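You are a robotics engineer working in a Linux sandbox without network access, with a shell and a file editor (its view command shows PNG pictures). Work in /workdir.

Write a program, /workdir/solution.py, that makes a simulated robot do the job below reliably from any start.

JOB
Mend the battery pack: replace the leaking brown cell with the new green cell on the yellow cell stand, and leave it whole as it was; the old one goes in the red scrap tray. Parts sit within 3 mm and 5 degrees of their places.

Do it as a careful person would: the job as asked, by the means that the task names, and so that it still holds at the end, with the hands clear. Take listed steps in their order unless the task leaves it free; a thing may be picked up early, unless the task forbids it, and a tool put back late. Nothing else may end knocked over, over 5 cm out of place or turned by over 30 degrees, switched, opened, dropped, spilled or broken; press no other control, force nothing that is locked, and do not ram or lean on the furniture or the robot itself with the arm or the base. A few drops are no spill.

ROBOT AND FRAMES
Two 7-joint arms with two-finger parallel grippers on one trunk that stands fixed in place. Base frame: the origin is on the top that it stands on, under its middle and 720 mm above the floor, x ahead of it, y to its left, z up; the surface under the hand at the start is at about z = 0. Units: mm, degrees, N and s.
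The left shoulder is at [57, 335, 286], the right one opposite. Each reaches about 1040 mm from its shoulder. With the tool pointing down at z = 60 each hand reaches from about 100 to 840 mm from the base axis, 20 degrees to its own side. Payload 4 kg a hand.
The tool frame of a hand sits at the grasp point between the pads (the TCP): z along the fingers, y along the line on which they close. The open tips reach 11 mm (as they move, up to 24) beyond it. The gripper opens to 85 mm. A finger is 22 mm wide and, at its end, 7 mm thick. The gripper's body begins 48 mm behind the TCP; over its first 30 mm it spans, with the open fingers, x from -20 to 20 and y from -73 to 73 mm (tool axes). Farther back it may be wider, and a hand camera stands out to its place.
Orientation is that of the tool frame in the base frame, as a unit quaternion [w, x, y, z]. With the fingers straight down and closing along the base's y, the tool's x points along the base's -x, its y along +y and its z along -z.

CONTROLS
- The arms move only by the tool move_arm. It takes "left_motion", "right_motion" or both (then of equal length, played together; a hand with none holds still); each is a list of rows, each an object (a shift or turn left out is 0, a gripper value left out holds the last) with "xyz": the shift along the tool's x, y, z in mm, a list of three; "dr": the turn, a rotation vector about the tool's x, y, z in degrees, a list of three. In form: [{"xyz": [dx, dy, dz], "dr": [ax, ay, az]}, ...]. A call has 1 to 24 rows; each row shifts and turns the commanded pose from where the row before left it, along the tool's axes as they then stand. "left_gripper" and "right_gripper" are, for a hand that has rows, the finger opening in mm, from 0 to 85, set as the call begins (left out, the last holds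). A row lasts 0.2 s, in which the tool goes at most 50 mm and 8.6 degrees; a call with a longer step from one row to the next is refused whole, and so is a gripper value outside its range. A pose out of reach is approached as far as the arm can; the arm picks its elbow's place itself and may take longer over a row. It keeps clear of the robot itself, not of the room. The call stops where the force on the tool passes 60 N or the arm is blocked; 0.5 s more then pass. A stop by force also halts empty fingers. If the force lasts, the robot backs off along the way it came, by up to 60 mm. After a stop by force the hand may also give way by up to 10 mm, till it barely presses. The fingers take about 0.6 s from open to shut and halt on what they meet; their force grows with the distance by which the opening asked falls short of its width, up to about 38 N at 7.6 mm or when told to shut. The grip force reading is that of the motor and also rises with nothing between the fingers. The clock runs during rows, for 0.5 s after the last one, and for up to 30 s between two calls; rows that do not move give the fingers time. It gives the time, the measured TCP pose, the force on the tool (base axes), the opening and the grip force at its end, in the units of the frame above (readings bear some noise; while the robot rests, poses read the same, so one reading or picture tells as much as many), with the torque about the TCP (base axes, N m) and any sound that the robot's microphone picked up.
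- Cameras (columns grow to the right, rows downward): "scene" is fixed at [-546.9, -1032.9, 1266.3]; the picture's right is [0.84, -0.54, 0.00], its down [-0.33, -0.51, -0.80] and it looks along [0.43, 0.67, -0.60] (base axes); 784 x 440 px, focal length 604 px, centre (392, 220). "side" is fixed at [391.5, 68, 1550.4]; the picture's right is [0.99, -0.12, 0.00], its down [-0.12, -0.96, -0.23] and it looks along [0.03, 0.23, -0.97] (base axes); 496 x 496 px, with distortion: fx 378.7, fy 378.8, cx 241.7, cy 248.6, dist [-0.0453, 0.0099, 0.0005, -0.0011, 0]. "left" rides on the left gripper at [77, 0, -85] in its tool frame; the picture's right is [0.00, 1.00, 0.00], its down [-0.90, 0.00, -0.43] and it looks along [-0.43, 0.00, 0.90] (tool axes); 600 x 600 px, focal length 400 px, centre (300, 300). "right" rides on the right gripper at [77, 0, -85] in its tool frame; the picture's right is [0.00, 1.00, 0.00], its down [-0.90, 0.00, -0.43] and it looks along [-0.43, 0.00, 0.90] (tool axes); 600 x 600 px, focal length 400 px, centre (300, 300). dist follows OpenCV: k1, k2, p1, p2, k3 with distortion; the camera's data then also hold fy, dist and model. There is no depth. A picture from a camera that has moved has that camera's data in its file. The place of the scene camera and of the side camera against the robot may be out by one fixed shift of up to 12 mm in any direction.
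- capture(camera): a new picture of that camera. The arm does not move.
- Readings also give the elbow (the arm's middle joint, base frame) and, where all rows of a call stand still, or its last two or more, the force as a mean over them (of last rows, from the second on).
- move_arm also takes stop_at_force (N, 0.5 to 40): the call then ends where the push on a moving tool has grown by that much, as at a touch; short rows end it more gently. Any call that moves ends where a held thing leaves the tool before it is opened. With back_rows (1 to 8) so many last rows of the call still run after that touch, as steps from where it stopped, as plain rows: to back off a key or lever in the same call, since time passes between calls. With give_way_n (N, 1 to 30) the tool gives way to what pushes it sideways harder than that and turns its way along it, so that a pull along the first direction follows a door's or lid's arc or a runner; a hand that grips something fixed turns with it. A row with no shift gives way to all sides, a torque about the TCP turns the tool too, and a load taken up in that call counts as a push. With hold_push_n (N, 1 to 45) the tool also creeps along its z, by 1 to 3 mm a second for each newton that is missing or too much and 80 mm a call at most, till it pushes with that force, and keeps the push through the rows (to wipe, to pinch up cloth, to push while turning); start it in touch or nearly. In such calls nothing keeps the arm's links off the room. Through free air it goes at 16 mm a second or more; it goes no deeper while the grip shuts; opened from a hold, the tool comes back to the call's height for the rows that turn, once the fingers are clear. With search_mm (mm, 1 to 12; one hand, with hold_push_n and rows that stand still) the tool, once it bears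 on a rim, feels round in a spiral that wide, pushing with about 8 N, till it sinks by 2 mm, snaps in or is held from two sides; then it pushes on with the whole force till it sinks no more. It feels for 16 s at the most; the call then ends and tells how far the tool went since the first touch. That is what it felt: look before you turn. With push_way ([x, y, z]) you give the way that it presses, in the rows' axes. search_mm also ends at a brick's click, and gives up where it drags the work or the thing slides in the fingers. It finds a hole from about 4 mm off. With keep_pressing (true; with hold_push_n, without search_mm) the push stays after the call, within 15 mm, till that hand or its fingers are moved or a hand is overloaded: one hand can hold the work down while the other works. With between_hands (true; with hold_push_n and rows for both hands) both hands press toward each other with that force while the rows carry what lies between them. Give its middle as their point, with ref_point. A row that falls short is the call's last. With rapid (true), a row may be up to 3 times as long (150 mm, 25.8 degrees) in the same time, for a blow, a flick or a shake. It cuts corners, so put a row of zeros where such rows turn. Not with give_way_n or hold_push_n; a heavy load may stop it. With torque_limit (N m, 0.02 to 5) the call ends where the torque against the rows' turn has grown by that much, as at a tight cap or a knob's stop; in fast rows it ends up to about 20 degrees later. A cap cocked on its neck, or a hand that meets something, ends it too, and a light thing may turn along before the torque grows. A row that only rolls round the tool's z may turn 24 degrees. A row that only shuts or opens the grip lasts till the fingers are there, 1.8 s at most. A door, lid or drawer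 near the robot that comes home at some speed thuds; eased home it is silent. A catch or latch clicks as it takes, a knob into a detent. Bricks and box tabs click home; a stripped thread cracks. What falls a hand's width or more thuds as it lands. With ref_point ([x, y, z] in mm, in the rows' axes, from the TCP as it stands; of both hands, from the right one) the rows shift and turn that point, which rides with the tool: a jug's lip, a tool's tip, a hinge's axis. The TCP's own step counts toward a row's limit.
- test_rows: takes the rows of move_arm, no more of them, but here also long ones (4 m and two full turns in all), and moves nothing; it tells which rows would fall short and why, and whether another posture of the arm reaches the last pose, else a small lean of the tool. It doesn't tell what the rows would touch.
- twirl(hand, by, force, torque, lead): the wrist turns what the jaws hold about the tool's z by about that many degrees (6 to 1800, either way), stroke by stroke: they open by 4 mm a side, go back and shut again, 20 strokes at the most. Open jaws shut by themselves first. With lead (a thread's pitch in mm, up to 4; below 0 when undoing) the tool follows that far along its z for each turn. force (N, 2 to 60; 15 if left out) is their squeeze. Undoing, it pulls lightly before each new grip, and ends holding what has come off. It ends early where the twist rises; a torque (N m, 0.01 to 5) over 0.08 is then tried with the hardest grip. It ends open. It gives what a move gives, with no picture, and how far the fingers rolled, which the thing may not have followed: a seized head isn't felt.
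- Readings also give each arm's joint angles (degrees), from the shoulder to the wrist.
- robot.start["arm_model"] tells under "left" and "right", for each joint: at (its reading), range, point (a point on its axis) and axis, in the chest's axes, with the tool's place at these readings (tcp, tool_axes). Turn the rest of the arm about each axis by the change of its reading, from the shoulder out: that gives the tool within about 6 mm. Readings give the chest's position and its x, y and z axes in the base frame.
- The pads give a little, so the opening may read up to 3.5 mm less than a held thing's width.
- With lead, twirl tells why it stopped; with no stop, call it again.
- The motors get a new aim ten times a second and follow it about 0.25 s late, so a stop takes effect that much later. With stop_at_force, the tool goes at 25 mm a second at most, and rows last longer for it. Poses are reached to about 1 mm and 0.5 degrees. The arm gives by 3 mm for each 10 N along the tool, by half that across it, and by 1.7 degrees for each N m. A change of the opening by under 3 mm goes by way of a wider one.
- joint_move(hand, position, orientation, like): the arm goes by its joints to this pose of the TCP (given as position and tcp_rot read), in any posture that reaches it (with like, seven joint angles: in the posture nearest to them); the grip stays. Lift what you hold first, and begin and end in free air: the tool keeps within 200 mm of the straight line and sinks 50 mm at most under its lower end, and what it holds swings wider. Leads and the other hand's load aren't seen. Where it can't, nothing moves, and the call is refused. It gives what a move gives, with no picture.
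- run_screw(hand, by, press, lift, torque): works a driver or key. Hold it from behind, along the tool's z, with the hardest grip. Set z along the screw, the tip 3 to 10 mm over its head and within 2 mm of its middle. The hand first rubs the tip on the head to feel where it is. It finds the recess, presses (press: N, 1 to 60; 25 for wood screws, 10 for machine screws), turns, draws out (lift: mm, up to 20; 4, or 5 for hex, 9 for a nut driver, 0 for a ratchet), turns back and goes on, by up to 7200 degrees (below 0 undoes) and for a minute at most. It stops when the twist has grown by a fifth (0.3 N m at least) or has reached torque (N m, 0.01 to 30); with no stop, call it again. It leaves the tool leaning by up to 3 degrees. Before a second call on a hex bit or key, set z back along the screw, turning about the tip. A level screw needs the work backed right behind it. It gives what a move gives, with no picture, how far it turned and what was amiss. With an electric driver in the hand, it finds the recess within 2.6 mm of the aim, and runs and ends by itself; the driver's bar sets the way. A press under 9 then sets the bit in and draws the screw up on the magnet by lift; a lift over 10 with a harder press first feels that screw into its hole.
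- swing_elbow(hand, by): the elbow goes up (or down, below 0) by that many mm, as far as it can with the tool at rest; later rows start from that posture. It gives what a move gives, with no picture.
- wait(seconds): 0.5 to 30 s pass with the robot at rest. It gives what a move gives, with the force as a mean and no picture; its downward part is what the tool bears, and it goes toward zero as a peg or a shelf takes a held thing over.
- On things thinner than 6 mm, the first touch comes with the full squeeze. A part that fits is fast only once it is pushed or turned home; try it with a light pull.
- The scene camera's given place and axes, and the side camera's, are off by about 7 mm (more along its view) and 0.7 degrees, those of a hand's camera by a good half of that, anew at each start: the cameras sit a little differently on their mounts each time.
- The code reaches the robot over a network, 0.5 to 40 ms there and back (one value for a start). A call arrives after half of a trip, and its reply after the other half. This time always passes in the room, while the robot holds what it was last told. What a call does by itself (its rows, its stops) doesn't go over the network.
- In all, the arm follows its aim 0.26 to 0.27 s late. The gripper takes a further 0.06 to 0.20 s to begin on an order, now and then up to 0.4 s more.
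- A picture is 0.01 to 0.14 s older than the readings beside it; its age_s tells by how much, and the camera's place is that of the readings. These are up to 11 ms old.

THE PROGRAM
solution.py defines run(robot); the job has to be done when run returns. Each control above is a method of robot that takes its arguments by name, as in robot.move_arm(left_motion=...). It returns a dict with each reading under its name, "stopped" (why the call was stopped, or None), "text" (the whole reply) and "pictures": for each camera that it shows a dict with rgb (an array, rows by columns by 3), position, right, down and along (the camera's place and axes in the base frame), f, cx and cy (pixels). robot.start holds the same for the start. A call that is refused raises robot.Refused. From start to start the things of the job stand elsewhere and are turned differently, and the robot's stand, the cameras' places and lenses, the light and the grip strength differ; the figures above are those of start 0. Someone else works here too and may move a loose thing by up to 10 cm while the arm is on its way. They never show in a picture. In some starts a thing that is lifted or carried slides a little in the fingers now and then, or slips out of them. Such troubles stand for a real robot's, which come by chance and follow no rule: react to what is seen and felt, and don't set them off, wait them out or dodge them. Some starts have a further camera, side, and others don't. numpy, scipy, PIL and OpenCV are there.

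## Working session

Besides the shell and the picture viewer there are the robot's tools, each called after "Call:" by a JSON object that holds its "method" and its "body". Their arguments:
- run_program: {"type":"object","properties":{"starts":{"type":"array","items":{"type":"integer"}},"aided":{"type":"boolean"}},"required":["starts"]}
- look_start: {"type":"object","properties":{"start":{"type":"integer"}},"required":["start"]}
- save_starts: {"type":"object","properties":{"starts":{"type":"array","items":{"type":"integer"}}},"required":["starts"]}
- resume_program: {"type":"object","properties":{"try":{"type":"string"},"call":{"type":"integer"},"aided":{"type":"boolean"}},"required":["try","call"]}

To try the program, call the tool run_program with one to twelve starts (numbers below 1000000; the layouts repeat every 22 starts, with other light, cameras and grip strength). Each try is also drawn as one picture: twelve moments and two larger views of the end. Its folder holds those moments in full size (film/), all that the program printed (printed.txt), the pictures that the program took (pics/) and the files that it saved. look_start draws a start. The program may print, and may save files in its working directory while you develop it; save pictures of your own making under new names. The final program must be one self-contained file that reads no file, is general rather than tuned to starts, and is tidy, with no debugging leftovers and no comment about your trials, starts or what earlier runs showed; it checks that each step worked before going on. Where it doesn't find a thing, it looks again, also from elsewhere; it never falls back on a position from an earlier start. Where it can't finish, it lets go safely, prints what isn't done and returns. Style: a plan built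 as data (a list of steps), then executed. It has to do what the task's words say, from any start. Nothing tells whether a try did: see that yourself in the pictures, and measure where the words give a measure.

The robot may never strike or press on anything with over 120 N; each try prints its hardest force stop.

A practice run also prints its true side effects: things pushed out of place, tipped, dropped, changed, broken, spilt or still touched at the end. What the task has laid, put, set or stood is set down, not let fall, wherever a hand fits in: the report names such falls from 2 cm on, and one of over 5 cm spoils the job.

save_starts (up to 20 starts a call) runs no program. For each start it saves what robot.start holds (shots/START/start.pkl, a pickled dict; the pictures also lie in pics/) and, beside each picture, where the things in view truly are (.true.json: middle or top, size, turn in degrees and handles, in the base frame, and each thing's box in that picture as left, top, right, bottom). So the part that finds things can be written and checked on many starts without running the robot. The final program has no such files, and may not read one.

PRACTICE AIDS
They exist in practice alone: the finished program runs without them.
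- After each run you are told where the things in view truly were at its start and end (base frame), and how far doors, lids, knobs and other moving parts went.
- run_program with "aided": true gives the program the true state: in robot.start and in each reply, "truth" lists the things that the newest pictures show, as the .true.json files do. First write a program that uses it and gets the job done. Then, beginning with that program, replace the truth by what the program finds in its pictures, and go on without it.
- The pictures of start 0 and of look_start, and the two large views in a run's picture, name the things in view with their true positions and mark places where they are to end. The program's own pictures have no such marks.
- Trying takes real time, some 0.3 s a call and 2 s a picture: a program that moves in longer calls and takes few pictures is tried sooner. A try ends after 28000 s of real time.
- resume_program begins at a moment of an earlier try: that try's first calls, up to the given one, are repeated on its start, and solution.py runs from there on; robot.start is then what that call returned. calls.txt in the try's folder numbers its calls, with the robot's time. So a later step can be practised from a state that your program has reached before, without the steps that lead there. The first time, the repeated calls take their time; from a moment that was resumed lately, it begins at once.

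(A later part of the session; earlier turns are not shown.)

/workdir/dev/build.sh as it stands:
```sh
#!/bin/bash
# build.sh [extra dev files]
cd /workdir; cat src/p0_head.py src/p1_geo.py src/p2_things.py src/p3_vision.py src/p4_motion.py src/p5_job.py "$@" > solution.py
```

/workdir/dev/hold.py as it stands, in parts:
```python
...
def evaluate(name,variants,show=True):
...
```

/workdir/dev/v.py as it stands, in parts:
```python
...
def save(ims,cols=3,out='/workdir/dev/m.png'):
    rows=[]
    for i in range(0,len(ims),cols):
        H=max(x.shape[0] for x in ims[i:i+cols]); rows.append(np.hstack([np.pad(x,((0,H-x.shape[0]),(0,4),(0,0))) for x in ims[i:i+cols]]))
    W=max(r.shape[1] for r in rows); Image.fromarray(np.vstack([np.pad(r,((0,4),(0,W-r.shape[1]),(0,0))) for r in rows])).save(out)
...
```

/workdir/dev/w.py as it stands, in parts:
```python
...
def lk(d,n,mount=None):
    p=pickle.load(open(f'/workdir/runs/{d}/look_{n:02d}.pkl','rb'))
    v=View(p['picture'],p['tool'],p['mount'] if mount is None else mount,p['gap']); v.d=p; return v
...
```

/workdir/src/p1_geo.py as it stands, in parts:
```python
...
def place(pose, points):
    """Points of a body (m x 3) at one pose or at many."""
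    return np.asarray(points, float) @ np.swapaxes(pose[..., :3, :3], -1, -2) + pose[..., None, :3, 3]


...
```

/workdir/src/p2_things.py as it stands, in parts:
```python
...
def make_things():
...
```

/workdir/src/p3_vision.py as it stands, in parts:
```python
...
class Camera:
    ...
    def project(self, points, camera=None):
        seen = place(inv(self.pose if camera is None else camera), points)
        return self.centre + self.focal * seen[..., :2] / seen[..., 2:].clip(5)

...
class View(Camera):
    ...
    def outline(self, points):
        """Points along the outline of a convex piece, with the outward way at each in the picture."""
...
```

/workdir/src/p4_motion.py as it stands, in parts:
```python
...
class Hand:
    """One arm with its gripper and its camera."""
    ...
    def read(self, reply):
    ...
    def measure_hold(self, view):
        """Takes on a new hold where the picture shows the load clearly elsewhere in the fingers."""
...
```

```bash
cd /workdir && sed -n 441,929p src/p5*
```

```text
        """Places on bare table from which the right hand can take the thing again; roomy and near ones are cheap.

        A part that cannot be stood up at once may be laid where a leaning hand can get at it.
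        """
        spots = self.grid[::5, ::5][(self.bare & (self.grid[..., 0] < 400))[::5, ::5]]
        around = cv2.distanceTransform(np.pad(self.bare, 1).astype(np.uint8), cv2.DIST_L2, 5)[1:-1, 1:-1] * GRID
        found = []
        for rest, lean, extra in [(UPRIGHT, 0, 0), (thing.laid(near), 45, 80)][:1 + (thing.is_cell or not stands(near))]:
            poses = np.array([shift(*spot) @ pose for spot in spots for pose in turned(rest, 30)])
            points = place(poses, thing.points(25))
            cells = ((points[..., :2] - BENCH[0]) / GRID).round().astype(int).clip(0, np.array(around.shape) - 1)
            room = np.minimum(around[cells[..., 0], cells[..., 1]], nearest(self.obstacles() + self.fixtures, points)).min(1)
            costs = extra + (min(70, 30 + points[..., 2].max()) - room).clip(0) / 2
            costs += 4 * exposure(poses[:, :3, 3]) + norm(poses[:, :2, 3] - near[:2, 3], axis=1) / 25
            for other in self.others(thing):
                if other.name in LOOSE_PARTS and not stands(other.pose):
                    costs += (200 - nearest(other.solids(), points).min(1)).clip(0) / 2
            cheapest = np.array([number for number in np.argsort(costs) if room[number] > 20][:240], int)
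            tools = np.concatenate([grasp.tools for grasp in grasps(thing, rest)])
            tools = [tool for tool in tools if abs(np.degrees(np.arcsin(tool[:3, 2] @ (-1, 0, 0))) - lean) < 1
                     and abs(tool[1, 1]) > 0.999 and (lean or norm(tool[:2, 3]) < 1)]
            ease = np.full(len(cheapest), -np.inf)
            for tool in tools:
                ease = np.maximum(ease, self.right.ease(descents(poses[cheapest] @ inv(rest) @ tool, HOVER), opening(thing.width)))
            found += [(poses[number], costs[number] + (60 - score) / 2)
                      for number, score in zip(cheapest, ease) if np.isfinite(score)]
        if not found:
            raise Trouble(f'there is no free place for the {thing.name}')
        return Places(*(np.array(column) for column in zip(*found)))


# ---------------------------------------------------------------- the job

NUDGES = [(0, 0, 0), (0, 0, 0), (1.7, 0, 0), (-1.7, 0, 0), (0, 1.7, 0), (0, -1.7, 0)]    # in the frame of the pack


class Job(Bench):
    """The steps. Each goes by the state that it finds, so it can be tried again after any trouble."""

    def prospect(self, thing, hold, width, places):
        """How well the thing, held so, goes to the best of the places; without places, into the left hand."""
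        if places is None:
            return -min((cost for _, cost in takeovers(thing, hold, width)), default=np.inf)
        return max(self.right.options(places.paths(hold), places.costs, opening(width))[0], default=-np.inf)

    def plan_grasp(self, thing, places, rise):
        """The grasp with the best prospect, as a tool pose, a width and a posture above it."""
        pose, best = self.pose_of(thing), (-np.inf, None)
        for grasp in grasps(thing, pose):
            score, number, posture = self.right.best(approaches(grasp.tools, rise), grasp.cost, opening(grasp.width))
            if score + (60 - np.min(places.costs) if places else 0) > best[0]:
                tool = grasp.tools[number]
                score += self.prospect(thing, held_as(thing, inv(tool) @ pose), grasp.width, places)
                best = max(best, (score, tool, grasp.width, posture), key=lambda item: item[0])
        if best[1] is None:
            raise NoGrasp(f'no grasp takes the {thing.name} to its place')
        return best[1:]

    def take(self, thing, places):
        """Grasps the thing so that it can go to one of the places. Tells how far it has to be lifted to be clear."""
        hand = self.right
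        for _ in range(4):
            believed = self.pose_of(thing)
            rise = max(HOVER, OVER_PACK - thing.bottom(believed)) if self.on_pack(thing) else HOVER
            tool, width, posture = self.plan_grasp(thing, places, rise)
            hand.fingers(opening(width))
            hand.travel(posture)
            self.refind(self.pack if thing.fitted else thing, hand.look())
            pose = self.pose_of(thing)
            if thing.is_cell and not thing.fitted and stands(inv(believed) @ pose):
                pose = pose @ turn(z=-yaw_of(inv(believed) @ pose))
            poised, tool = approaches(pose @ inv(believed) @ tool[None], rise)[0]
            if max(apart(hand.pose, poised)) < 8:
                hand.line(poised)
                hand.grasp(thing, pose, tool, width)
                return rise
        raise Trouble(f'the {thing.name} does not stay in its place')

    def pick(self, thing, places):
        rise = self.take(thing, places)
        self.set_fitted(thing, False)
        self.right.lift(rise)

    def hand_over(self):
        """The left hand takes the right one's load by its top. The two lean alike, each to its own side."""
        left, right, thing = self.left, self.right, self.right.load
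        gap, meetings = opening(thing.width), []
        for tool, cost in takeovers(thing, right.hold, right.width):
            between = frame_at(tool[:3, 3] / 2, (0, 0, 1) - tool[:3, 2], (0, 0, -1) - tool[:3, 2])
            for point, yaw in itertools.product(MEETING_POINTS, (-30, 0, 30)):
                pose = shift(*point) @ turn(z=yaw) @ inv(between)
                meetings.append((pose, [pose @ tool @ shift(z=-HOVER), pose @ tool], cost + 4 * exposure(point)))
        if not meetings:
            raise Trouble(f'the left hand cannot get at the {thing.name}')
        offers, paths, costs = (np.array(column) for column in zip(*meetings))
        offers = np.stack([offers, offers @ shift(z=-HOVER)], 1)
        self.rest(left)
        left.fingers(gap)
        number = right.approach(offers, costs - left.ease(paths, gap), opening(right.width), 'the left hand')
        path = right.pose @ inv(offers[number, 0]) @ paths[number]
        if right.has_slid():
            raise Trouble(f'the {thing.name} has slid in the fingers')
        left.approach(path[None], 0, gap, f'the {thing.name}')
        left.grasp(thing, right.pose @ right.hold, path[1], thing.width)
        right.release()
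        right.line(right.aim @ shift(z=-HOVER), 4)

    def put(self, hand, places, container=None):
        """Sets the load down at the best of the places, which may be in a container."""
        thing = hand.load
        goal = places.poses[hand.approach(places.paths(hand.hold), places.costs, opening(hand.width), 'a free place')]
        view = hand.look()
        if container:
            believed = container.pose
            self.refind(container, view)
            if max(apart(believed, container.pose)) > 6:
                raise Trouble(f'the {container.name} has been moved')
            goal = container.pose @ inv(believed) @ goal
        down = goal @ inv(hand.hold)
        hand.line(above(down, HOVER))
        if not hand.feel(above(down, 10), 4) and not hand.feel(above(down, -22), 1.5):
            raise Trouble(f'the {thing.name} did not touch down')
        if hand.pose[2, 3] > down[2, 3] + 6:
            raise Trouble(f'the {thing.name} touched something too early')
        hand.release()
        thing.pose = goal
        hand.line(above(hand.aim, HOVER))

    def set_down(self, hand):
        """Sets the load down on a free place; the left hand does that if the right one holds it the wrong way up."""
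        thing, pose = hand.load, hand.pose @ hand.hold
        if hand is self.right and not (thing.is_cell or stands(pose)) and any(takeovers(thing, hand.hold, hand.width)):
            self.hand_over()
            hand, pose = self.left, shift(*self.left.pose[:3, 3])
        places = self.free_places(thing, pose)
        with contextlib.suppress(NoWay):
            self.rest(hand.other)
        self.put(hand, places)
        self.rest(self.left)

    def access(self, thing, pose, ignored=None):
        """How easily the right hand would get at the thing in that pose."""
        ways, ease = grasps(thing, pose), -100
        with self.ignoring(ignored):
            for width in {grasp.width for grasp in ways}:
                tools = np.concatenate([grasp.tools for grasp in ways if grasp.width == width])
                ease = max(ease, *self.right.ease(approaches(tools, HOVER), opening(width)))
        return ease

    def push_clear(self, thing):
        """Pushes a loose part to where the fingers can get at it, and finds it again."""
        ways = []
        for by, cost in () if thing.fitted else clear_shifts(thing, self.surroundings(thing) + self.fixtures):
            cost -= self.access(thing, shift(*by) @ thing.pose, thing)
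            ways += [(path, cost + more) for path, more in pushes(thing, by)]
        if not ways:
            raise NoGrasp(f'the {thing.name} cannot be pushed')
        paths, costs = (np.array(column) for column in zip(*ways))
        with self.ignoring(thing):
            ease = {hand: hand.ease(paths, 0) - costs for hand in (self.right, self.left)}
        hand = max(ease, key=lambda hand: ease[hand].max())
        if ease[hand].max() == -np.inf:
            raise NoGrasp(f'no hand gets behind the {thing.name}')
        self.rest(hand.other)
        hand.fingers(0)
        _, start, *_, end, _ = paths[hand.approach(paths[:, :2], -ease[hand], 0, f'the {thing.name}')]
        if hand.feel(start, 4, 5):
            raise Trouble(f'the fingers met something on their way to the {thing.name}')
        hand.feel(end, 4, 6)
        thing.pose, thing.last_pose = None, hand.pose @ inv(start) @ thing.pose
        self.take_stock()

    def carry_clear(self, thing):
        """Carries a part to a free place, by way of the left hand if it has to be turned over and that can be done."""
        pose = self.pose_of(thing)
        if not thing.is_cell and not stands(pose):
            with contextlib.suppress(NoGrasp):
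                self.pick(thing, None)
        if not self.right.load:
            self.pick(thing, self.free_places(thing, pose))
        self.set_down(self.right)

    def in_the_way(self, thing):
        """The thing itself, and then the loose parts that keep the hand from it."""
        yield thing
        pose = self.pose_of(thing)
        for other in self.others(thing):
            if other.name in LOOSE_PARTS and self.access(thing, pose, other) > self.access(thing, pose) + 10:
                yield other

    def bring_out(self, thing):
        """Moves a part into the open, or else one that is in its way. Carrying goes before pushing."""
        for move in (self.carry_clear, self.push_clear):
            for part in self.in_the_way(thing):
                with contextlib.suppress(NoGrasp):
                    return move(part)
        raise Trouble(f'the {thing.name} is hemmed in')

    def fetch(self, thing, places):
        """Picks the thing up for one of the places. If no grasp will do that, it is brought out for the next try."""
        try:
            self.pick(thing, places)
        except NoGrasp:
            self.bring_out(thing)
            raise

    def free_hands(self, keeping=None):
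        for hand in (self.left, self.right):
            if hand.load not in (None, keeping):
                self.set_down(hand)

    def set_upright(self, thing):
        for _ in range(5):
            self.inspect(thing.name)
            if stands(self.pose_of(thing)):
                return
            self.bring_out(thing)
        raise Trouble(f'the {thing.name} does not stand')

    def on_pack(self, thing):
        points = place(inv(self.pack.pose) @ self.pose_of(thing), thing.points(10))
        return (np.abs(points[:, :2]) < (75, 35)).all(1).any()

    def in_tray(self, cell):
        middle = place(inv(self.things['tray'].pose) @ cell.pose, [(0, 0, CELL_LENGTH / 2)])[0]
        return abs(middle[0]) < 50 and abs(middle[1]) < 35

    def plan_opening(self):
        """Which hand pulls the cover and which holds the nose down, each with its pose and posture."""
        cover = self.things['cover']
        ways = grasps(cover, self.pose_of(cover))
        pulls, pull_costs = np.array([grasp.tools[0] for grasp in ways]), np.array([grasp.cost for grasp in ways])
        presses, press_costs = nose_presses(self.pack)
        rise, gap = OVER_PACK - cover.seat[2, 3], opening(cover.width)
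        lifted = box(self.pose_of(cover), (-73, -21, 0), (73, 21, 63 + rise))
        best = (-np.inf, None, None)
        for puller, holder, crossing in ((self.left, self.right, 0), (self.right, self.left, 25)):
            pulling = puller.options(descents(pulls, rise), pull_costs + crossing, gap, alone=True)
            scores, numbers, postures = holder.options(descents(above(presses, 8), 20), press_costs, 0, alone=True)
            if not len(scores):
                continue
            low = holder.arm.follow(postures, presses[numbers])[0]
            centres, radii = holder.arm.spheres(np.vstack([postures, low]), 0)
            centres = np.hstack(np.split(centres, 2))
            radii = np.tile(radii, 2)
            cover_room = (lifted(centres) - radii).min(1)
            scores = np.where(cover_room > 3, scores + 2 * cover_room.clip(0, 12), -np.inf)
            kept = np.argsort(-scores)[:300]
            for score, number, posture in zip(*pulling):
                if score + scores.max() + 37 <= best[0]:
                    break
                q = puller.arm.follow([posture] * 2, descents(pulls[[number]], rise)[0])[0]
                spheres, sizes = puller.arm.spheres(q, gap)
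                solid = balls(spheres.reshape(-1, 3), np.tile(sizes + sizes.clip(0, 50) / 5, 2))
                room = (solid(centres[kept]) - radii).min(1)
                totals = np.where(room > 5, score + scores[kept] + 1.5 * room.clip(0, 25), -np.inf)
                if totals.max() > best[0]:
                    choice = kept[totals.argmax()]
                    best = (totals.max(), (puller, pulls[number], posture),
                            (holder, presses[numbers[choice]], postures[choice]))
        if best[1] is None:
            raise Trouble('the hands cannot both get at the pack')
        return best[1:]

    def pull_cover(self):
        cover = self.things['cover']
        self.rest(self.left)
        self.refind(self.pack, self.close_up(self.pack))
        (puller, pull, pull_posture), (holder, press, press_posture) = self.plan_opening()
        puller.fingers(opening(cover.width))
        holder.fingers(0)
        postures = {puller: pull_posture, holder: press_posture}
        try:
            for hand in (self.right, self.left):
                hand.travel(postures[hand])
        except NoWay:
            self.rest(self.right)
            for hand in (self.left, self.right):
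                hand.travel(postures[hand])
        self.check_pack(puller)
        puller.grasp(cover, self.pose_of(cover), pull, cover.width)
        if not holder.feel(above(press, -8), 2, 5) or holder.pose[2, 3] > press[2, 3] + 5:
            raise Trouble('the holding hand missed the nose')
        holder.rows([{'xyz': [0, 0, 0]}] * 3, hold_push_n=15, push_way=(-holder.pose[2, :3]).tolist(), keep_pressing=True)
        if puller.feel(above(pull, 12), 1, 30) or puller.weight() > 2.5:
            puller.straight(pull, 1)
            raise Trouble('the cover does not come off')
        self.set_fitted(cover, False)
        puller.lift(OVER_PACK - cover.bottom(puller.aim @ puller.hold))
        holder.back_off(holder.pose[2, 3] + 35)

    def lower_into_seat(self, thing, seat):
        """Feels the load down to this pose. Where it catches, it is tried again a little to the side.

        The cover catches with an end wall on the board, and so has to go towards the end that bears.
        """
        hand, lift, along = self.right, 0, 0
        force, slack = (7, 18) if thing.is_cell else (TOUCH, 5)

        def height():
            return (hand.pose @ hand.hold - seat)[2, 3]

        for nudge in NUDGES:
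            goal = shift(*self.pack.pose[:3, :3] @ ((along, 0, 0) if along else nudge)) @ seat @ inv(hand.hold)
            hand.line(above(goal, height() + lift), 2)
            if not hand.feel(above(goal, -6), 2, force):
                break
            if 'snap' in hand.reply['text'] or height() < slack:
                return
            slid = not thing.is_cell and hand.has_slid()
            if height() < slack:
                return
            if slid:
                raise Trouble(f'the {thing.name} has slid in the fingers')
            if thing.name == 'cover':
                end, middle = place(inv(self.pack.pose), [hand.bearing(), (hand.pose @ hand.hold)[:3, 3]])[:, 0]
                along = middle + end / 55
            lift = 5
        raise Trouble(f'the {thing.name} does not find its seat')

    # ---- the steps of the plan

    def get_ready(self):
        for hand in (self.left, self.right):
            hand.fingers(85)
            hand.line(above(hand.aim, max(0, 380 - hand.aim[2, 3])), 25)

    def set_aside(self, name):
        thing = self.things[name]
        if name == 'cover' and thing.fitted:
            self.pull_cover()
        self.free_hands()
        for _ in range(4):
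            if not self.on_pack(thing):
                return
            self.bring_out(thing)
        raise Trouble(f'the {name} is still on the pack')

    def scrap_old_cell(self):
        cell, tray = self.things['old cell'], self.things['tray']
        self.free_hands(cell)
        if not self.right.load and (cell.fitted or not self.in_tray(cell)):
            self.fetch(cell, tray_places(tray))
        if self.right.load:
            self.put(self.right, tray_places(tray), tray)
        view = self.close_up(tray)
        self.refind(tray, view)
        if view.share_of('brown', place(tray.pose, lattice((-48, -33, 12), (48, 33, 12), 2))) < 0.03:
            cell.pose = None
            raise Trouble('the old cell is not in the tray')

    def fit_in(self, name):
        thing, pack, hand = self.things[name], self.pack, self.right
        if name == 'cover' and not self.things['board'].fitted:
            self.fit_in('board')
        self.free_hands(thing)
        holder = self.holder_of(thing)

        def best_side():
            return hand.best(seat_places(pack, thing).paths(hand.hold), 0, opening(hand.width))[1]

        if holder and (holder is not hand or best_side() is None or not stands(hand.pose @ hand.hold)):
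            self.set_down(holder)
        if not hand.load and not thing.fitted:
            self.set_upright(thing)
        if thing.fitted:
            return
        if not hand.load:
            self.fetch(thing, seat_places(pack, thing))
        side = best_side()
        if side is None:
            raise Trouble(f'the {name} cannot be brought to its seat')
        hover = seat_places(pack, thing).paths(hand.hold)[side, 0]
        offsets = np.array(list(itertools.product((-30, 0, 30, 60), (-90, -70, -50, 50, 70, 90), (10, 40))))
        poses = np.array([shift(*(turn(z=yaw_of(hover))[:3, :3] @ offset)) @ hover for offset in offsets])
        self.refind(pack, hand.look_at(place(pack.pose, pack.points(15)), poses, norm(offsets, axis=1) / 8))
        places = seat_places(pack, thing)
        hand.approach(places.paths(hand.hold)[[side]], 0, opening(hand.width), f'the seat of the {name}')
        self.lower_into_seat(thing, places.poses[side])
        hand.release()
        hand.line(above(hand.aim, HOVER))
        self.check_seat(thing)

    def secure_cover(self):
        """Presses the cover home; a light pull must then bring the weight of the whole pack."""
        cover, hand = self.things['cover'], self.right
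        if not cover.fitted:
            self.fit_in('cover')
        rise = self.take(cover, seat_places(self.pack, cover))
        hand.feel(above(hand.aim, -8), 1, 10)
        pressed = hand.aim
        hand.line(above(pressed, 5), 1)
        if hand.weight() < 2:
            self.set_fitted(cover, False)
            hand.lift(rise)
            raise Trouble('the cover has not caught')
        hand.feel(above(pressed, -2), 1)
        hand.release()
        hand.line(above(pressed, rise))

    def withdraw(self):
        self.rest(self.left)
        self.rest(self.right)

    # ---- after trouble

    def take_stock(self):
        """Frees the hands, sees whether the pack has been pushed, and finds what has been lost."""
        for hand in (self.left, self.right):
            hand.shunned += [hand.goal] * (hand.goal is not None)
            if hand.load and hand.load.fitted:
                hand.release()
        for hand in (self.left, self.right, self.left):
            hand.back_off(200)
        if not self.left.load:
            self.rest(self.left)
        if not self.right.load and self.pack.pose is not None:
            self.sight(self.pack, self.overview(*self.pack.pose[:2, 3], yaw_of(self.right.pose), 300))
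        if self.lost():
            self.survey(1)

    def recover(self):
        """Takes stock. A cover that has come down on the pack is taken off, as it may have unseated the board."""
        self.take_stock()
        cover, board = self.things['cover'], self.things['board']
        if board.fitted and cover.pose is not None and self.on_pack(cover):
            self.inspect('cover')
            if not cover.fitted:
                self.set_aside('cover')
        if board.fitted and cover.pose is not None:
            self.check_seat(board)

    def let_go(self):
        """Sets down what is still held, and takes the hands away."""
        for hand in (self.left, self.right):
            if hand.load:
                try:
                    self.put(hand, self.free_places(hand.load, hand.pose @ hand.hold))
                except Trouble:
                    hand.straight(above(hand.aim, -hand.aim[2, 3]), 4, stop_at_force=TOUCH)
                    hand.release()
            hand.back_off(200)
        self.withdraw()


PLAN = [
    ('raise the hands', Job.get_ready),
    ('find the things on the bench', Job.survey),
    ('calibrate the hand camera', Job.calibrate),
    ('look at the new cell', Job.inspect, 'new cell'),
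    ('take the cover off', Job.set_aside, 'cover'),
    ('take the contact board off', Job.set_aside, 'board'),
    ('find the leaking cell', Job.spot_old_cell),
    ('put the leaking cell in the scrap tray', Job.scrap_old_cell),
    ('fit the new cell', Job.fit_in, 'new cell'),
    ('see that the pack holds five green cells', Job.check_cells),
    ('fit the contact board', Job.fit_in, 'board'),
    ('fit the cover', Job.fit_in, 'cover'),
    ('press the cover home and try it', Job.secure_cover),
    ('take the hands away', Job.withdraw),
]
TRIES = 8


def attempt(job, title, step, *arguments):
    """Does one step, again and again if need be. Tells whether it worked."""
    job.left.shunned, job.right.shunned = [], []
    for tried in range(TRIES):
        try:
            if tried:
                job.recover()
            step(job, *arguments)
            return True
        except Trouble as trouble:
            print(f'{title}: {trouble}')
    return False


def run(robot):
    job = Job(robot)
    for number, step in enumerate(PLAN):
        if not attempt(job, *step):
            try:
                job.let_go()
            except Trouble as trouble:
                print(f'let go: {trouble}')
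            print('Not done: ' + '; '.join(title for title, *_ in PLAN[number:]))
            return
    print('The pack is mended.')
```

```bash
cd /workdir && cat dev/hold.py dev/idx.py dev/w.py dev/dbg.py dev/ed.py dev/looks.py; ls runs | tail -30; df -h . | tail -1
```

```text
exec(open('/workdir/dev/w.py').read())
I=pickle.load(open('/workdir/dev/idx.pkl','rb'))
_d=open('/workdir/dev/dbg.py').read(); exec(_d[_d.index('_N = '):_d.index('_S = ')])
def truth_of(d,thing,pose):
    c=place(pose,[_C[thing.name]])[0]; ts=[t for t in d['truth'] if _N[thing.name] in t['name'] and 'centre' in t]
    if not ts: return None
    t=min(ts,key=lambda t:norm(np.array(t['centre'])-c)); return t if norm(np.array(t['centre'])-c)<30 else None
def errs(d,thing,pose,t):
    e=place(pose,[_C[thing.name]])[0]-t['centre']; return np.r_[norm(e[:2]),e[2],np.degrees(np.arccos(np.clip(pose[2,2],-1,1)))-t['tilt']]
def cases(name):
    return [(p,d) for p,d in I.items() if d.get('load')==name and d.get('calibrated') and d.get('truth') and 'poses' in d]
def evaluate(name,variants,show=True):
    T=make_things()[name]; R={k:[] for k in variants}; B=[]; names=[]
    for p,d in cases(name):
        v=lk(*p.split('/')[-2:-1],int(p.split('_')[-1][:-4])); t=truth_of(d,T,d['tool']@d['hold'])
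        if t is None: continue
        B.append(errs(d,T,d['tool']@d['hold'],t)); names.append(p[14:])
        for k,f in variants.items():
            h=Hand.__new__(Hand); h.load,h.hold,h.pose,h.width=T,d['hold'],d['tool'],T.width; f(h,v); R[k].append(errs(d,T,h.pose@h.hold,t))
    B=np.array(B); print(name,len(B))
    def bad(E): return (E[:,0]>2)|(abs(E[:,1])>4)|(abs(E[:,2])>3)
    for k,E in [('before',B),*R.items()]:
        E=np.array(E); print(f'{k:8} bad {bad(E).sum()} rms',np.sqrt((E**2).mean(0)).round(2).tolist(),'median',np.median(abs(E),0).round(2).tolist())
    if show:
        for i in np.flatnonzero(bad(B)|np.any([bad(np.array(E)) for E in R.values()],0)): print('  ',names[i],B[i],*[np.array(E)[i] for E in R.values()])
if __name__=='__main__':
    for name in sys.argv[1:]: evaluate(name.replace('_',' '),{'now':Hand.measure_hold})
# index of all aided looks (without the pictures)
import pickle,glob,os
f='/workdir/dev/idx.pkl'; I=pickle.load(open(f,'rb')) if os.path.exists(f) else {}
for p in sorted(glob.glob('/workdir/runs/0[2-9]*/look_*.pkl')):
    if p not in I:
        try: d=pickle.load(open(p,'rb'))
        except Exception: continue
        d.pop('picture'); I[p]=d
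pickle.dump(I,open(f,'wb')); print(len(I))
import collections
print(collections.Counter((d.get('load'),bool(d.get('truth'))) for d in I.values() if 'poses' in d))
import os
os.environ['OMP_NUM_THREADS']='1'; os.environ['OPENBLAS_NUM_THREADS']='1'
import pickle,json,glob,sys,time
exec(''.join(open(f'/workdir/src/{f}').read() for f in sorted(os.listdir('/workdir/src')) if f.endswith('.py')))
from PIL import Image
from scipy.optimize import least_squares
np.set_printoptions(precision=1,suppress=True,linewidth=200)
_v=open('/workdir/dev/v.py').read(); exec(_v[_v.index('def overlay'):]); exec(_v[_v.index('NOM='):_v.index('def load')])
def look(run,n,mount=None):
    d=glob.glob(f'/workdir/runs/{run:03d}_*')[0]; p=pickle.load(open(f'{d}/look_{n:02d}.pkl','rb'))
    v=View(p['picture'],p['tool'],p['mount'] if mount is None else mount,p['gap']); v.d=p; return v
def lk(d,n,mount=None):
    p=pickle.load(open(f'/workdir/runs/{d}/look_{n:02d}.pkl','rb'))
    v=View(p['picture'],p['tool'],p['mount'] if mount is None else mount,p['gap']); v.d=p; return v
class NoRobot:
    def __init__(s,i=0): s.start=pickle.load(open(f'/workdir/shots/{i}/start.pkl','rb'))
def state(v):
    j=Job(NoRobot()); d=v.d
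    for k,t in list(j.things.items()):
        if k not in d['poses']: del j.things[k]; continue
        t.fitted=d['fitted'][k]; t.pose=d['poses'][k]; t.last_pose=d['last'][k]
    j.things['old cell'].seat=j.things['new cell'].seat=d['seat']; dress(j.pack,j.things['cover'],j.things['board']); return j
def raw(d,n,gap,mount=None):
    def pic(n):
        f=glob.glob(f'/workdir/runs/{d}/pics/{n:03d}_right.png')[0]; p=json.load(open(f[:-3]+'json')); p['rgb']=np.array(Image.open(f).convert('RGB')); return p
    st=NoRobot(0).start; nominal=Hand(NoRobot(0),'right',None).mount
    p=pic(n); tool=mount_of(p,np.eye(4))@inv(nominal)
    return View(p,tool,nominal if mount is None else nominal@mount,gap)


# ======== development only
import pickle, builtins
np.set_printoptions(precision=1, suppress=True, linewidth=200)
_LOG = open('log.txt', 'w')
def print(*a):
    builtins.print(*a, file=_LOG, flush=True)
    if not str(a[0]).startswith((' ', '==')): builtins.print(*a)
_N = {'pack': 'battery pack case', 'cover': 'pack cover', 'board': 'blue contact board', 'tray': 'red scrap tray',
      'stand': 'yellow cell stand', 'leaflet': 'leaflet', 'new cell': 'green cell', 'old cell': 'brown'}
_C = {'pack': (17.5, 0, 39), 'cover': (0, 0, 31), 'board': (0, 0, 7), 'tray': (0, 0, 3), 'stand': (0, 0, 10),
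      'leaflet': (24, 0, 162.5), 'new cell': (0, 0, 32.5), 'old cell': (0, 0, 32.5)}
_S = dict(n=0, truth=None, t=0, calls=0)
def _ps(T): return np.r_[T[:3, 3], turn_of(T)]
def _err(thing, pose):
    c = place(pose, [_C[thing.name]])[0]; tilt = np.degrees(np.arccos(np.clip(pose[2, 2], -1, 1)))
    ts = [t for t in _S['truth'] or [] if _N[thing.name] in t['name'] and ('centre' in t or 'top' in t)]
    if not ts: return f'{c} yaw {yaw_of(pose):.1f} tilt {tilt:.1f}'
    t = min(ts, key=lambda t: norm(np.array(t.get('centre', t.get('top'))) - c))
    return f"{c} err {c - t.get('centre', t.get('top'))} yaw {yaw_of(pose):.1f}/{t.get('yaw')} tilt {tilt:.1f}/{t.get('tilt')}"
class _Spy:
    def __init__(s, robot): s.robot = robot
    def __getattr__(s, k): return getattr(s.robot, k)
    def capture(s, camera):
        r = s.robot.capture(camera=camera); _S['truth'] = r.get('truth'); _S['n'] += 1; _S['calls'] += 1; job = _S['job']; h = getattr(job, camera)
        pickle.dump(dict(picture=r['pictures'][camera], tool=h.pose, mount=h.mount, gap=h.gap, truth=r.get('truth'), side=camera, load=h.load and h.load.name, hold=h.hold,
                         calibrated=h.calibrated, poses={k: t.pose for k, t in job.things.items()}, last={k: t.last_pose for k, t in job.things.items()},
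                         fitted={k: t.fitted for k, t in job.things.items()}, seat=job.things['old cell'].seat, time=_S['t']), open(f"look_{_S['n']:02d}.pkl", 'wb'))
        return r
_look = Hand.look
def look(self):
    h0 = self.hold; view = _look(self)
    if self.load:
        v = View(dict(self.picture, rgb=view.rgb), self.pose, self.mount, self.gap); m = fit([v], self.load.patches, self.pose @ self.hold, self.pose, IN_FINGERS)
        print(f"  #{_S['n']} held {self.load.name} {m.share:.2f} n{m.count} d", _ps(self.hold @ inv(h0)), _err(self.load, self.pose @ self.hold))
    return view
Hand.look = look
_search = Bench.search
def search(self, thing, view, least=0):
    m = _search(self, thing, view, least)
    print(f"  #{_S['n']} {thing.name}", f'{m.share:.2f} n{m.count} ' + _err(thing, m.pose) if m else 'NOT SEEN'); return m
Bench.search = search
_hop = Hand.hop
def hop(self, q):
    q0 = self.q; ok = _hop(self, q)
    if not ok: print('   REFUSED', q0, q, self.arm.forward(q[None])[0][0][:3, 3], np.min(self.clearance(np.linspace(q0, q, 10), self.gap, True), 1))
    return ok
Hand.hop = hop
_call = Hand.note
def call(self, reply):
    _S['calls'] += 1
    try: _call(self, reply)
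    finally:
        L = self.reply; _S['t'] = L['time']
        extra = [l[:130] for l in L['text'].split('\n') if l.startswith(('heard', 'out of', 'warn')) or 'reach' in l]
        if L['stopped'] or extra:
            print(f"   t{L['time']:.0f} c{_S['calls']} {self.side} {self.pose[:3, 3]} F{self.force} gap {self.gap}", ('touch' if 'as was asked' in L['stopped'] else L['stopped'][:200]) if L['stopped'] else '', *extra)
Hand.note = call
_grasp = Hand.grasp
def grasp(self, thing, *a):
    _grasp(self, thing, *a); print(f'   grasp {self.side} {thing.name} gap {self.gap} tcp {self.pose[:3, 3]} lean {np.degrees(np.arccos(min(1, -self.pose[2, 2]))):.0f} F{self.force}')
Hand.grasp = grasp
_lis = Job.lower_into_seat
def lis(self, thing, seat):
    print(f'   seat {(seat @ inv(self.right.hold))[:3, 3]}'); _lis(self, thing, seat)
Job.lower_into_seat = lis
_w = Hand.weight
def weight(self):
    w = _w(self); print('   weight', w); return w
Hand.weight = weight
_init = Bench.__init__
def init(self, robot): _S['job'] = self; _init(self, _Spy(robot))
Bench.__init__ = init
def _wrap(title, step):
    def f(job, *a):
        print(f"== {title} t{_S['t']:.0f} c{_S['calls']}"); ms = [h.mount for h in (job.left, job.right)]; step(job, *a)
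        for m, h in zip(ms, (job.left, job.right)):
            if h.mount is not m: print('  mount', h.side, _ps(inv(m) @ h.mount).round(2).tolist(), _err(job.pack, job.pack.pose))
    return f
PLAN = [(t, _wrap(t, s), *a) for t, s, *a in PLAN]
def sub(f,a,b):
    f='/workdir/'+f; s=open(f).read(); assert s.count(a)==1,(f,a,s.count(a)); open(f,'w').write(s.replace(a,b))
def between(f,a,b,new):
    f='/workdir/'+f; s=open(f).read(); assert s.count(a)==1,(f,a,s.count(a)); i=s.index(a); j=s.index(b,i) if b else len(s); open(f,'w').write(s[:i]+new+s[j:])
P1,P2,P3,P4,P5='src/p1_geo.py','src/p2_things.py','src/p3_vision.py','src/p4_motion.py','src/p5_job.py'
# looks.py run n...  montage of look_NN.pkl
import sys,pickle,cv2
from PIL import Image
import numpy as np,glob
d=sys.argv[1]; ims=[]
for n in sys.argv[2:]:
    i=(pickle.load(open(f'/workdir/runs/{d}/look_{int(n):02d}.pkl','rb'))['picture']['rgb']*1.3).clip(0,255).astype(np.uint8).copy(); cv2.putText(i,n,(10,40),0,1.2,(255,255,0),2); ims.append(i)
while len(ims)%3: ims.append(ims[0]*0)
im=Image.fromarray(np.vstack([np.hstack(ims[i:i+3]) for i in range(0,len(ims),3)])); im.resize((im.width*5//6,im.height*5//6)).save('/workdir/dev/m.png')
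033_start5
034_start23
034_start27
034_start58
035_start0
035_start23
035_start3
035_start58
036_start66
036_start70
037_start1100
037_start1101
037_start1103
037_start1104
037_start1105
037_start1107
037_start1108
037_start1109
038_start1122
038_start1125
038_start1128
038_start1132
038_start1133
038_start1135
038_start1136
038_start1137
038_start1138
038_start1139
038_start1140
038_start1141
/dev/vda        252G  6.0G   76G   8% /
```

```bash
cd /workdir && dev/build.sh && python dev/idx.py && cat > dev/t.py <<'E'
exec(open('/workdir/dev/hold.py').read().split("if __name__")[0])
evaluate('new cell',{'now':Hand.measure_hold})
E
time python dev/t.py
```

```text
2633
Counter({(None, True): 1878, ('cover', True): 257, ('board', True): 200, ('new cell', True): 180, ('old cell', True): 118})
new cell 179
before   bad 30 rms [5.25, 4.05, 13.7] median [0.57, 0.37, 0.17]
now      bad 25 rms [5.66, 4.17, 13.66] median [0.54, 0.32, 0.17]
   025_start47/look_20.pkl [ 1.  11.3 -0.7] [ 0.2 -0.3 -0.4]
   025_start56/look_20.pkl [   0.4    0.5 -179.9] [   0.4    0.5 -179.9]
   030_start10/look_27.pkl [ 2.1  1.8 -1.7] [21.8 16.4  8.4]
   030_start10/look_28.pkl [ 21.4  10.2 -10.7] [25.9 13.4 -9.8]
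   030_start10/look_29.pkl [ 25.9  14.2 -10.8] [26.9 14.1 -9. ]
   030_start10/look_31.pkl [ 25.6  13.5 -10.7] [ 25.6  13.5 -10.7]
   030_start10/look_32.pkl [ 25.3  13.  -10.8] [ 25.3  13.  -10.8]
   030_start10/look_33.pkl [ 25.5  12.5 -11.9] [ 25.5  12.5 -11.9]
   030_start10/look_34.pkl [ 25.4  13.1 -11.9] [ 1.   0.2 -0.1]
   030_start12/look_24.pkl [2.  1.1 0.2] [2.  1.1 0.2]
   030_start12/look_28.pkl [ 1.5  0.3 -3.9] [ 1.5  0.3 -3.9]
   030_start4/look_25.pkl [0.2 0.6 0.3] [21.3 11.1  8.6]
   030_start4/look_26.pkl [ 18.1  -4.5 -15.8] [ 24.3   2.  -14.5]
   030_start4/look_27.pkl [24.6  0.9 -9.7] [24.9  3.9 -0.8]
   030_start4/look_28.pkl [ 2.8 26.8  0.5] [ 2.8 25.9  1.6]
   030_start4/look_29.pkl [ 6.8 25.1  0.2] [ 1.5 27.9  4.6]
   032_start0/look_24.pkl [ 3.6  5.6 -2.9] [ 3.6  5.6 -2.9]
   032_start1/look_24.pkl [ 2.7  2.5 -1.8] [ 2.7  2.5 -1.8]
   035_start3/look_24.pkl [ 0.6  6.4 -0.8] [ 0.6  0.5 -0.4]
   037_start1104/look_29.pkl [ 2.5 -1.7  3.1] [0.3 1.3 1. ]
   037_start1105/look_37.pkl [0.3 0.  0.2] [ 3.  -2.3  2.5]
   037_start1105/look_38.pkl [ 2.7 -2.3 -2.9] [ 0.2  0.  -0.2]
   038_start1133/look_24.pkl [0.3 7.5 0.1] [0.1 0.2 0.1]
   038_start1135/look_23.pkl [ 2.3 -1.2  2.9] [ 0.5 -0.1  0.2]
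   038_start1135/look_35.pkl [ 0.8 -2.5  0.6] [3.8 5.3 3. ]
   038_start1135/look_36.pkl [ 4.3  5.8 -1.4] [ 4.3  5.8 -1.4]
   038_start1135/look_37.pkl [ 3.5  6.4 -2.8] [ 3.5  6.4 -2.8]
   038_start1135/look_38.pkl [ 4.4  6.2 -2.9] [ 4.4  6.2 -2.9]
   038_start1135/look_39.pkl [ 3.4  5.3 -2.7] [ 3.4  5.3 -2.7]
   038_start1135/look_40.pkl [ 4.2  5.6 -2.7] [ 4.2  5.6 -2.7]
   038_start1135/look_41.pkl [ 4.   5.7 -2.9] [ 4.   5.7 -2.9]
   038_start1135/look_42.pkl [ 4.3  5.6 -2.8] [ 4.3  5.6 -2.8]
   038_start1138/look_33.pkl [ 0.2 -2.5  4. ] [ 1.8 -1.1 -1.4]
real	0m40.669s
user	0m40.107s
sys	0m0.333s
```

```bash
cd /workdir && cat dev/v.py | sed -n '/def overlay/,$p' && cat > dev/t.py <<'E'
exec(open('/workdir/dev/hold.py').read().split("if __name__")[0])
T=make_things()['new cell']
ims=[]
for run,n in [('030_start10',27),('030_start4',25),('037_start1105',37),('038_start1135',35),('032_start0',24),('032_start1',24),('030_start12',28),('038_start1138',33)]:
    v=lk(run,n); d=v.d; h=Hand.__new__(Hand); h.load,h.hold,h.pose,h.width=T,d['hold'],d['tool'],T.width
    b=h.pose@h.hold; h.measure_hold(v); a=h.pose@h.hold
    im=(v.rgb*1.2).clip(0,255).astype(np.uint8); S=3
    c=v.project(place(b,[(0,0,45)]))[0].astype(int); x0,y0=np.clip(c-(60,80),0,440)
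    im=cv2.resize(im[y0:y0+160,x0:x0+120],None,fx=S,fy=S,interpolation=cv2.INTER_CUBIC)
    for pose,col in ((b,(255,255,0)),(a,(255,0,255))):
        for colour,pts in T.patches:
            if colour is None: continue
            o,_=v.outline(place(pose,pts))
            for p in (v.project(o)[::2]-(x0,y0)+0.5)*S: cv2.circle(im,tuple(p.astype(int)),1,col,-1)
    cv2.putText(im,f'{run[4:]} {n}',(5,20),0,0.6,(255,0,0),2); ims.append(im)
Image.fromarray(np.vstack([np.hstack(ims[:4]),np.hstack(ims[4:])])).save('/workdir/dev/m.png')
E
python dev/t.py
```

```text
def overlay(v,patches=None,pose=None,sc=2,reach=3,crop=True,gain=1.3):
    im=cv2.resize((v.rgb*gain).clip(0,255).astype(np.uint8),None,fx=sc,fy=sc,interpolation=cv2.INTER_CUBIC)
    cs=cv2.findContours(cv2.resize(v.free.astype(np.uint8),None,fx=sc,fy=sc),cv2.RETR_LIST,cv2.CHAIN_APPROX_NONE)[0]; cv2.drawContours(im,cs,-1,(0,255,255),1)
    if patches is None: return im
    E=v.edges(patches,pose,reach); P=v.project(place(pose,E[:,:3]))
    for p,e in zip(P,E):
        m=((p-e[5:7])*e[3:5]).sum()
        c=(255,0,0) if e[7]==0 else (0,255,0) if abs(m)<1 else (255,255,0)
        cv2.circle(im,tuple((((p+.5)*sc-.5)*16).astype(int)),12,c,-1,cv2.LINE_AA,4)
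    if crop and len(P):
        lo=((P.min(0)-15)*sc).clip(0).astype(int);hi=((P.max(0)+15)*sc).astype(int); im=im[lo[1]:hi[1],lo[0]:hi[0]]
    return im
def save(ims,cols=3,out='/workdir/dev/m.png'):
    rows=[]
    for i in range(0,len(ims),cols):
        H=max(x.shape[0] for x in ims[i:i+cols]); rows.append(np.hstack([np.pad(x,((0,H-x.shape[0]),(0,4),(0,0))) for x in ims[i:i+cols]]))
    W=max(r.shape[1] for r in rows); Image.fromarray(np.vstack([np.pad(r,((0,4),(0,W-r.shape[1]),(0,0))) for r in rows])).save(out)
PAL=dict(purple=(200,0,200),red=(255,0,0),brown=(150,80,0),yellow=(255,255,0),green=(0,255,0),blue=(0,0,255),table=(120,110,80),paper=(220,220,220),dark=(50,50,70))
def classes(v):
    im=np.zeros(v.rgb.shape,np.uint8)
    for k in ['dark','table','paper','purple','red','brown','yellow','green','blue']: im[v.maps[k]>.5]=PAL[k]
    im[~v.free]//=2; im[~v.free]+=np.array([0,40,40],np.uint8); return im
def ps(T): return np.r_[T[:3,3],turn_of(T)]
ON=np.array([20,20,0,0,0,20.])
```

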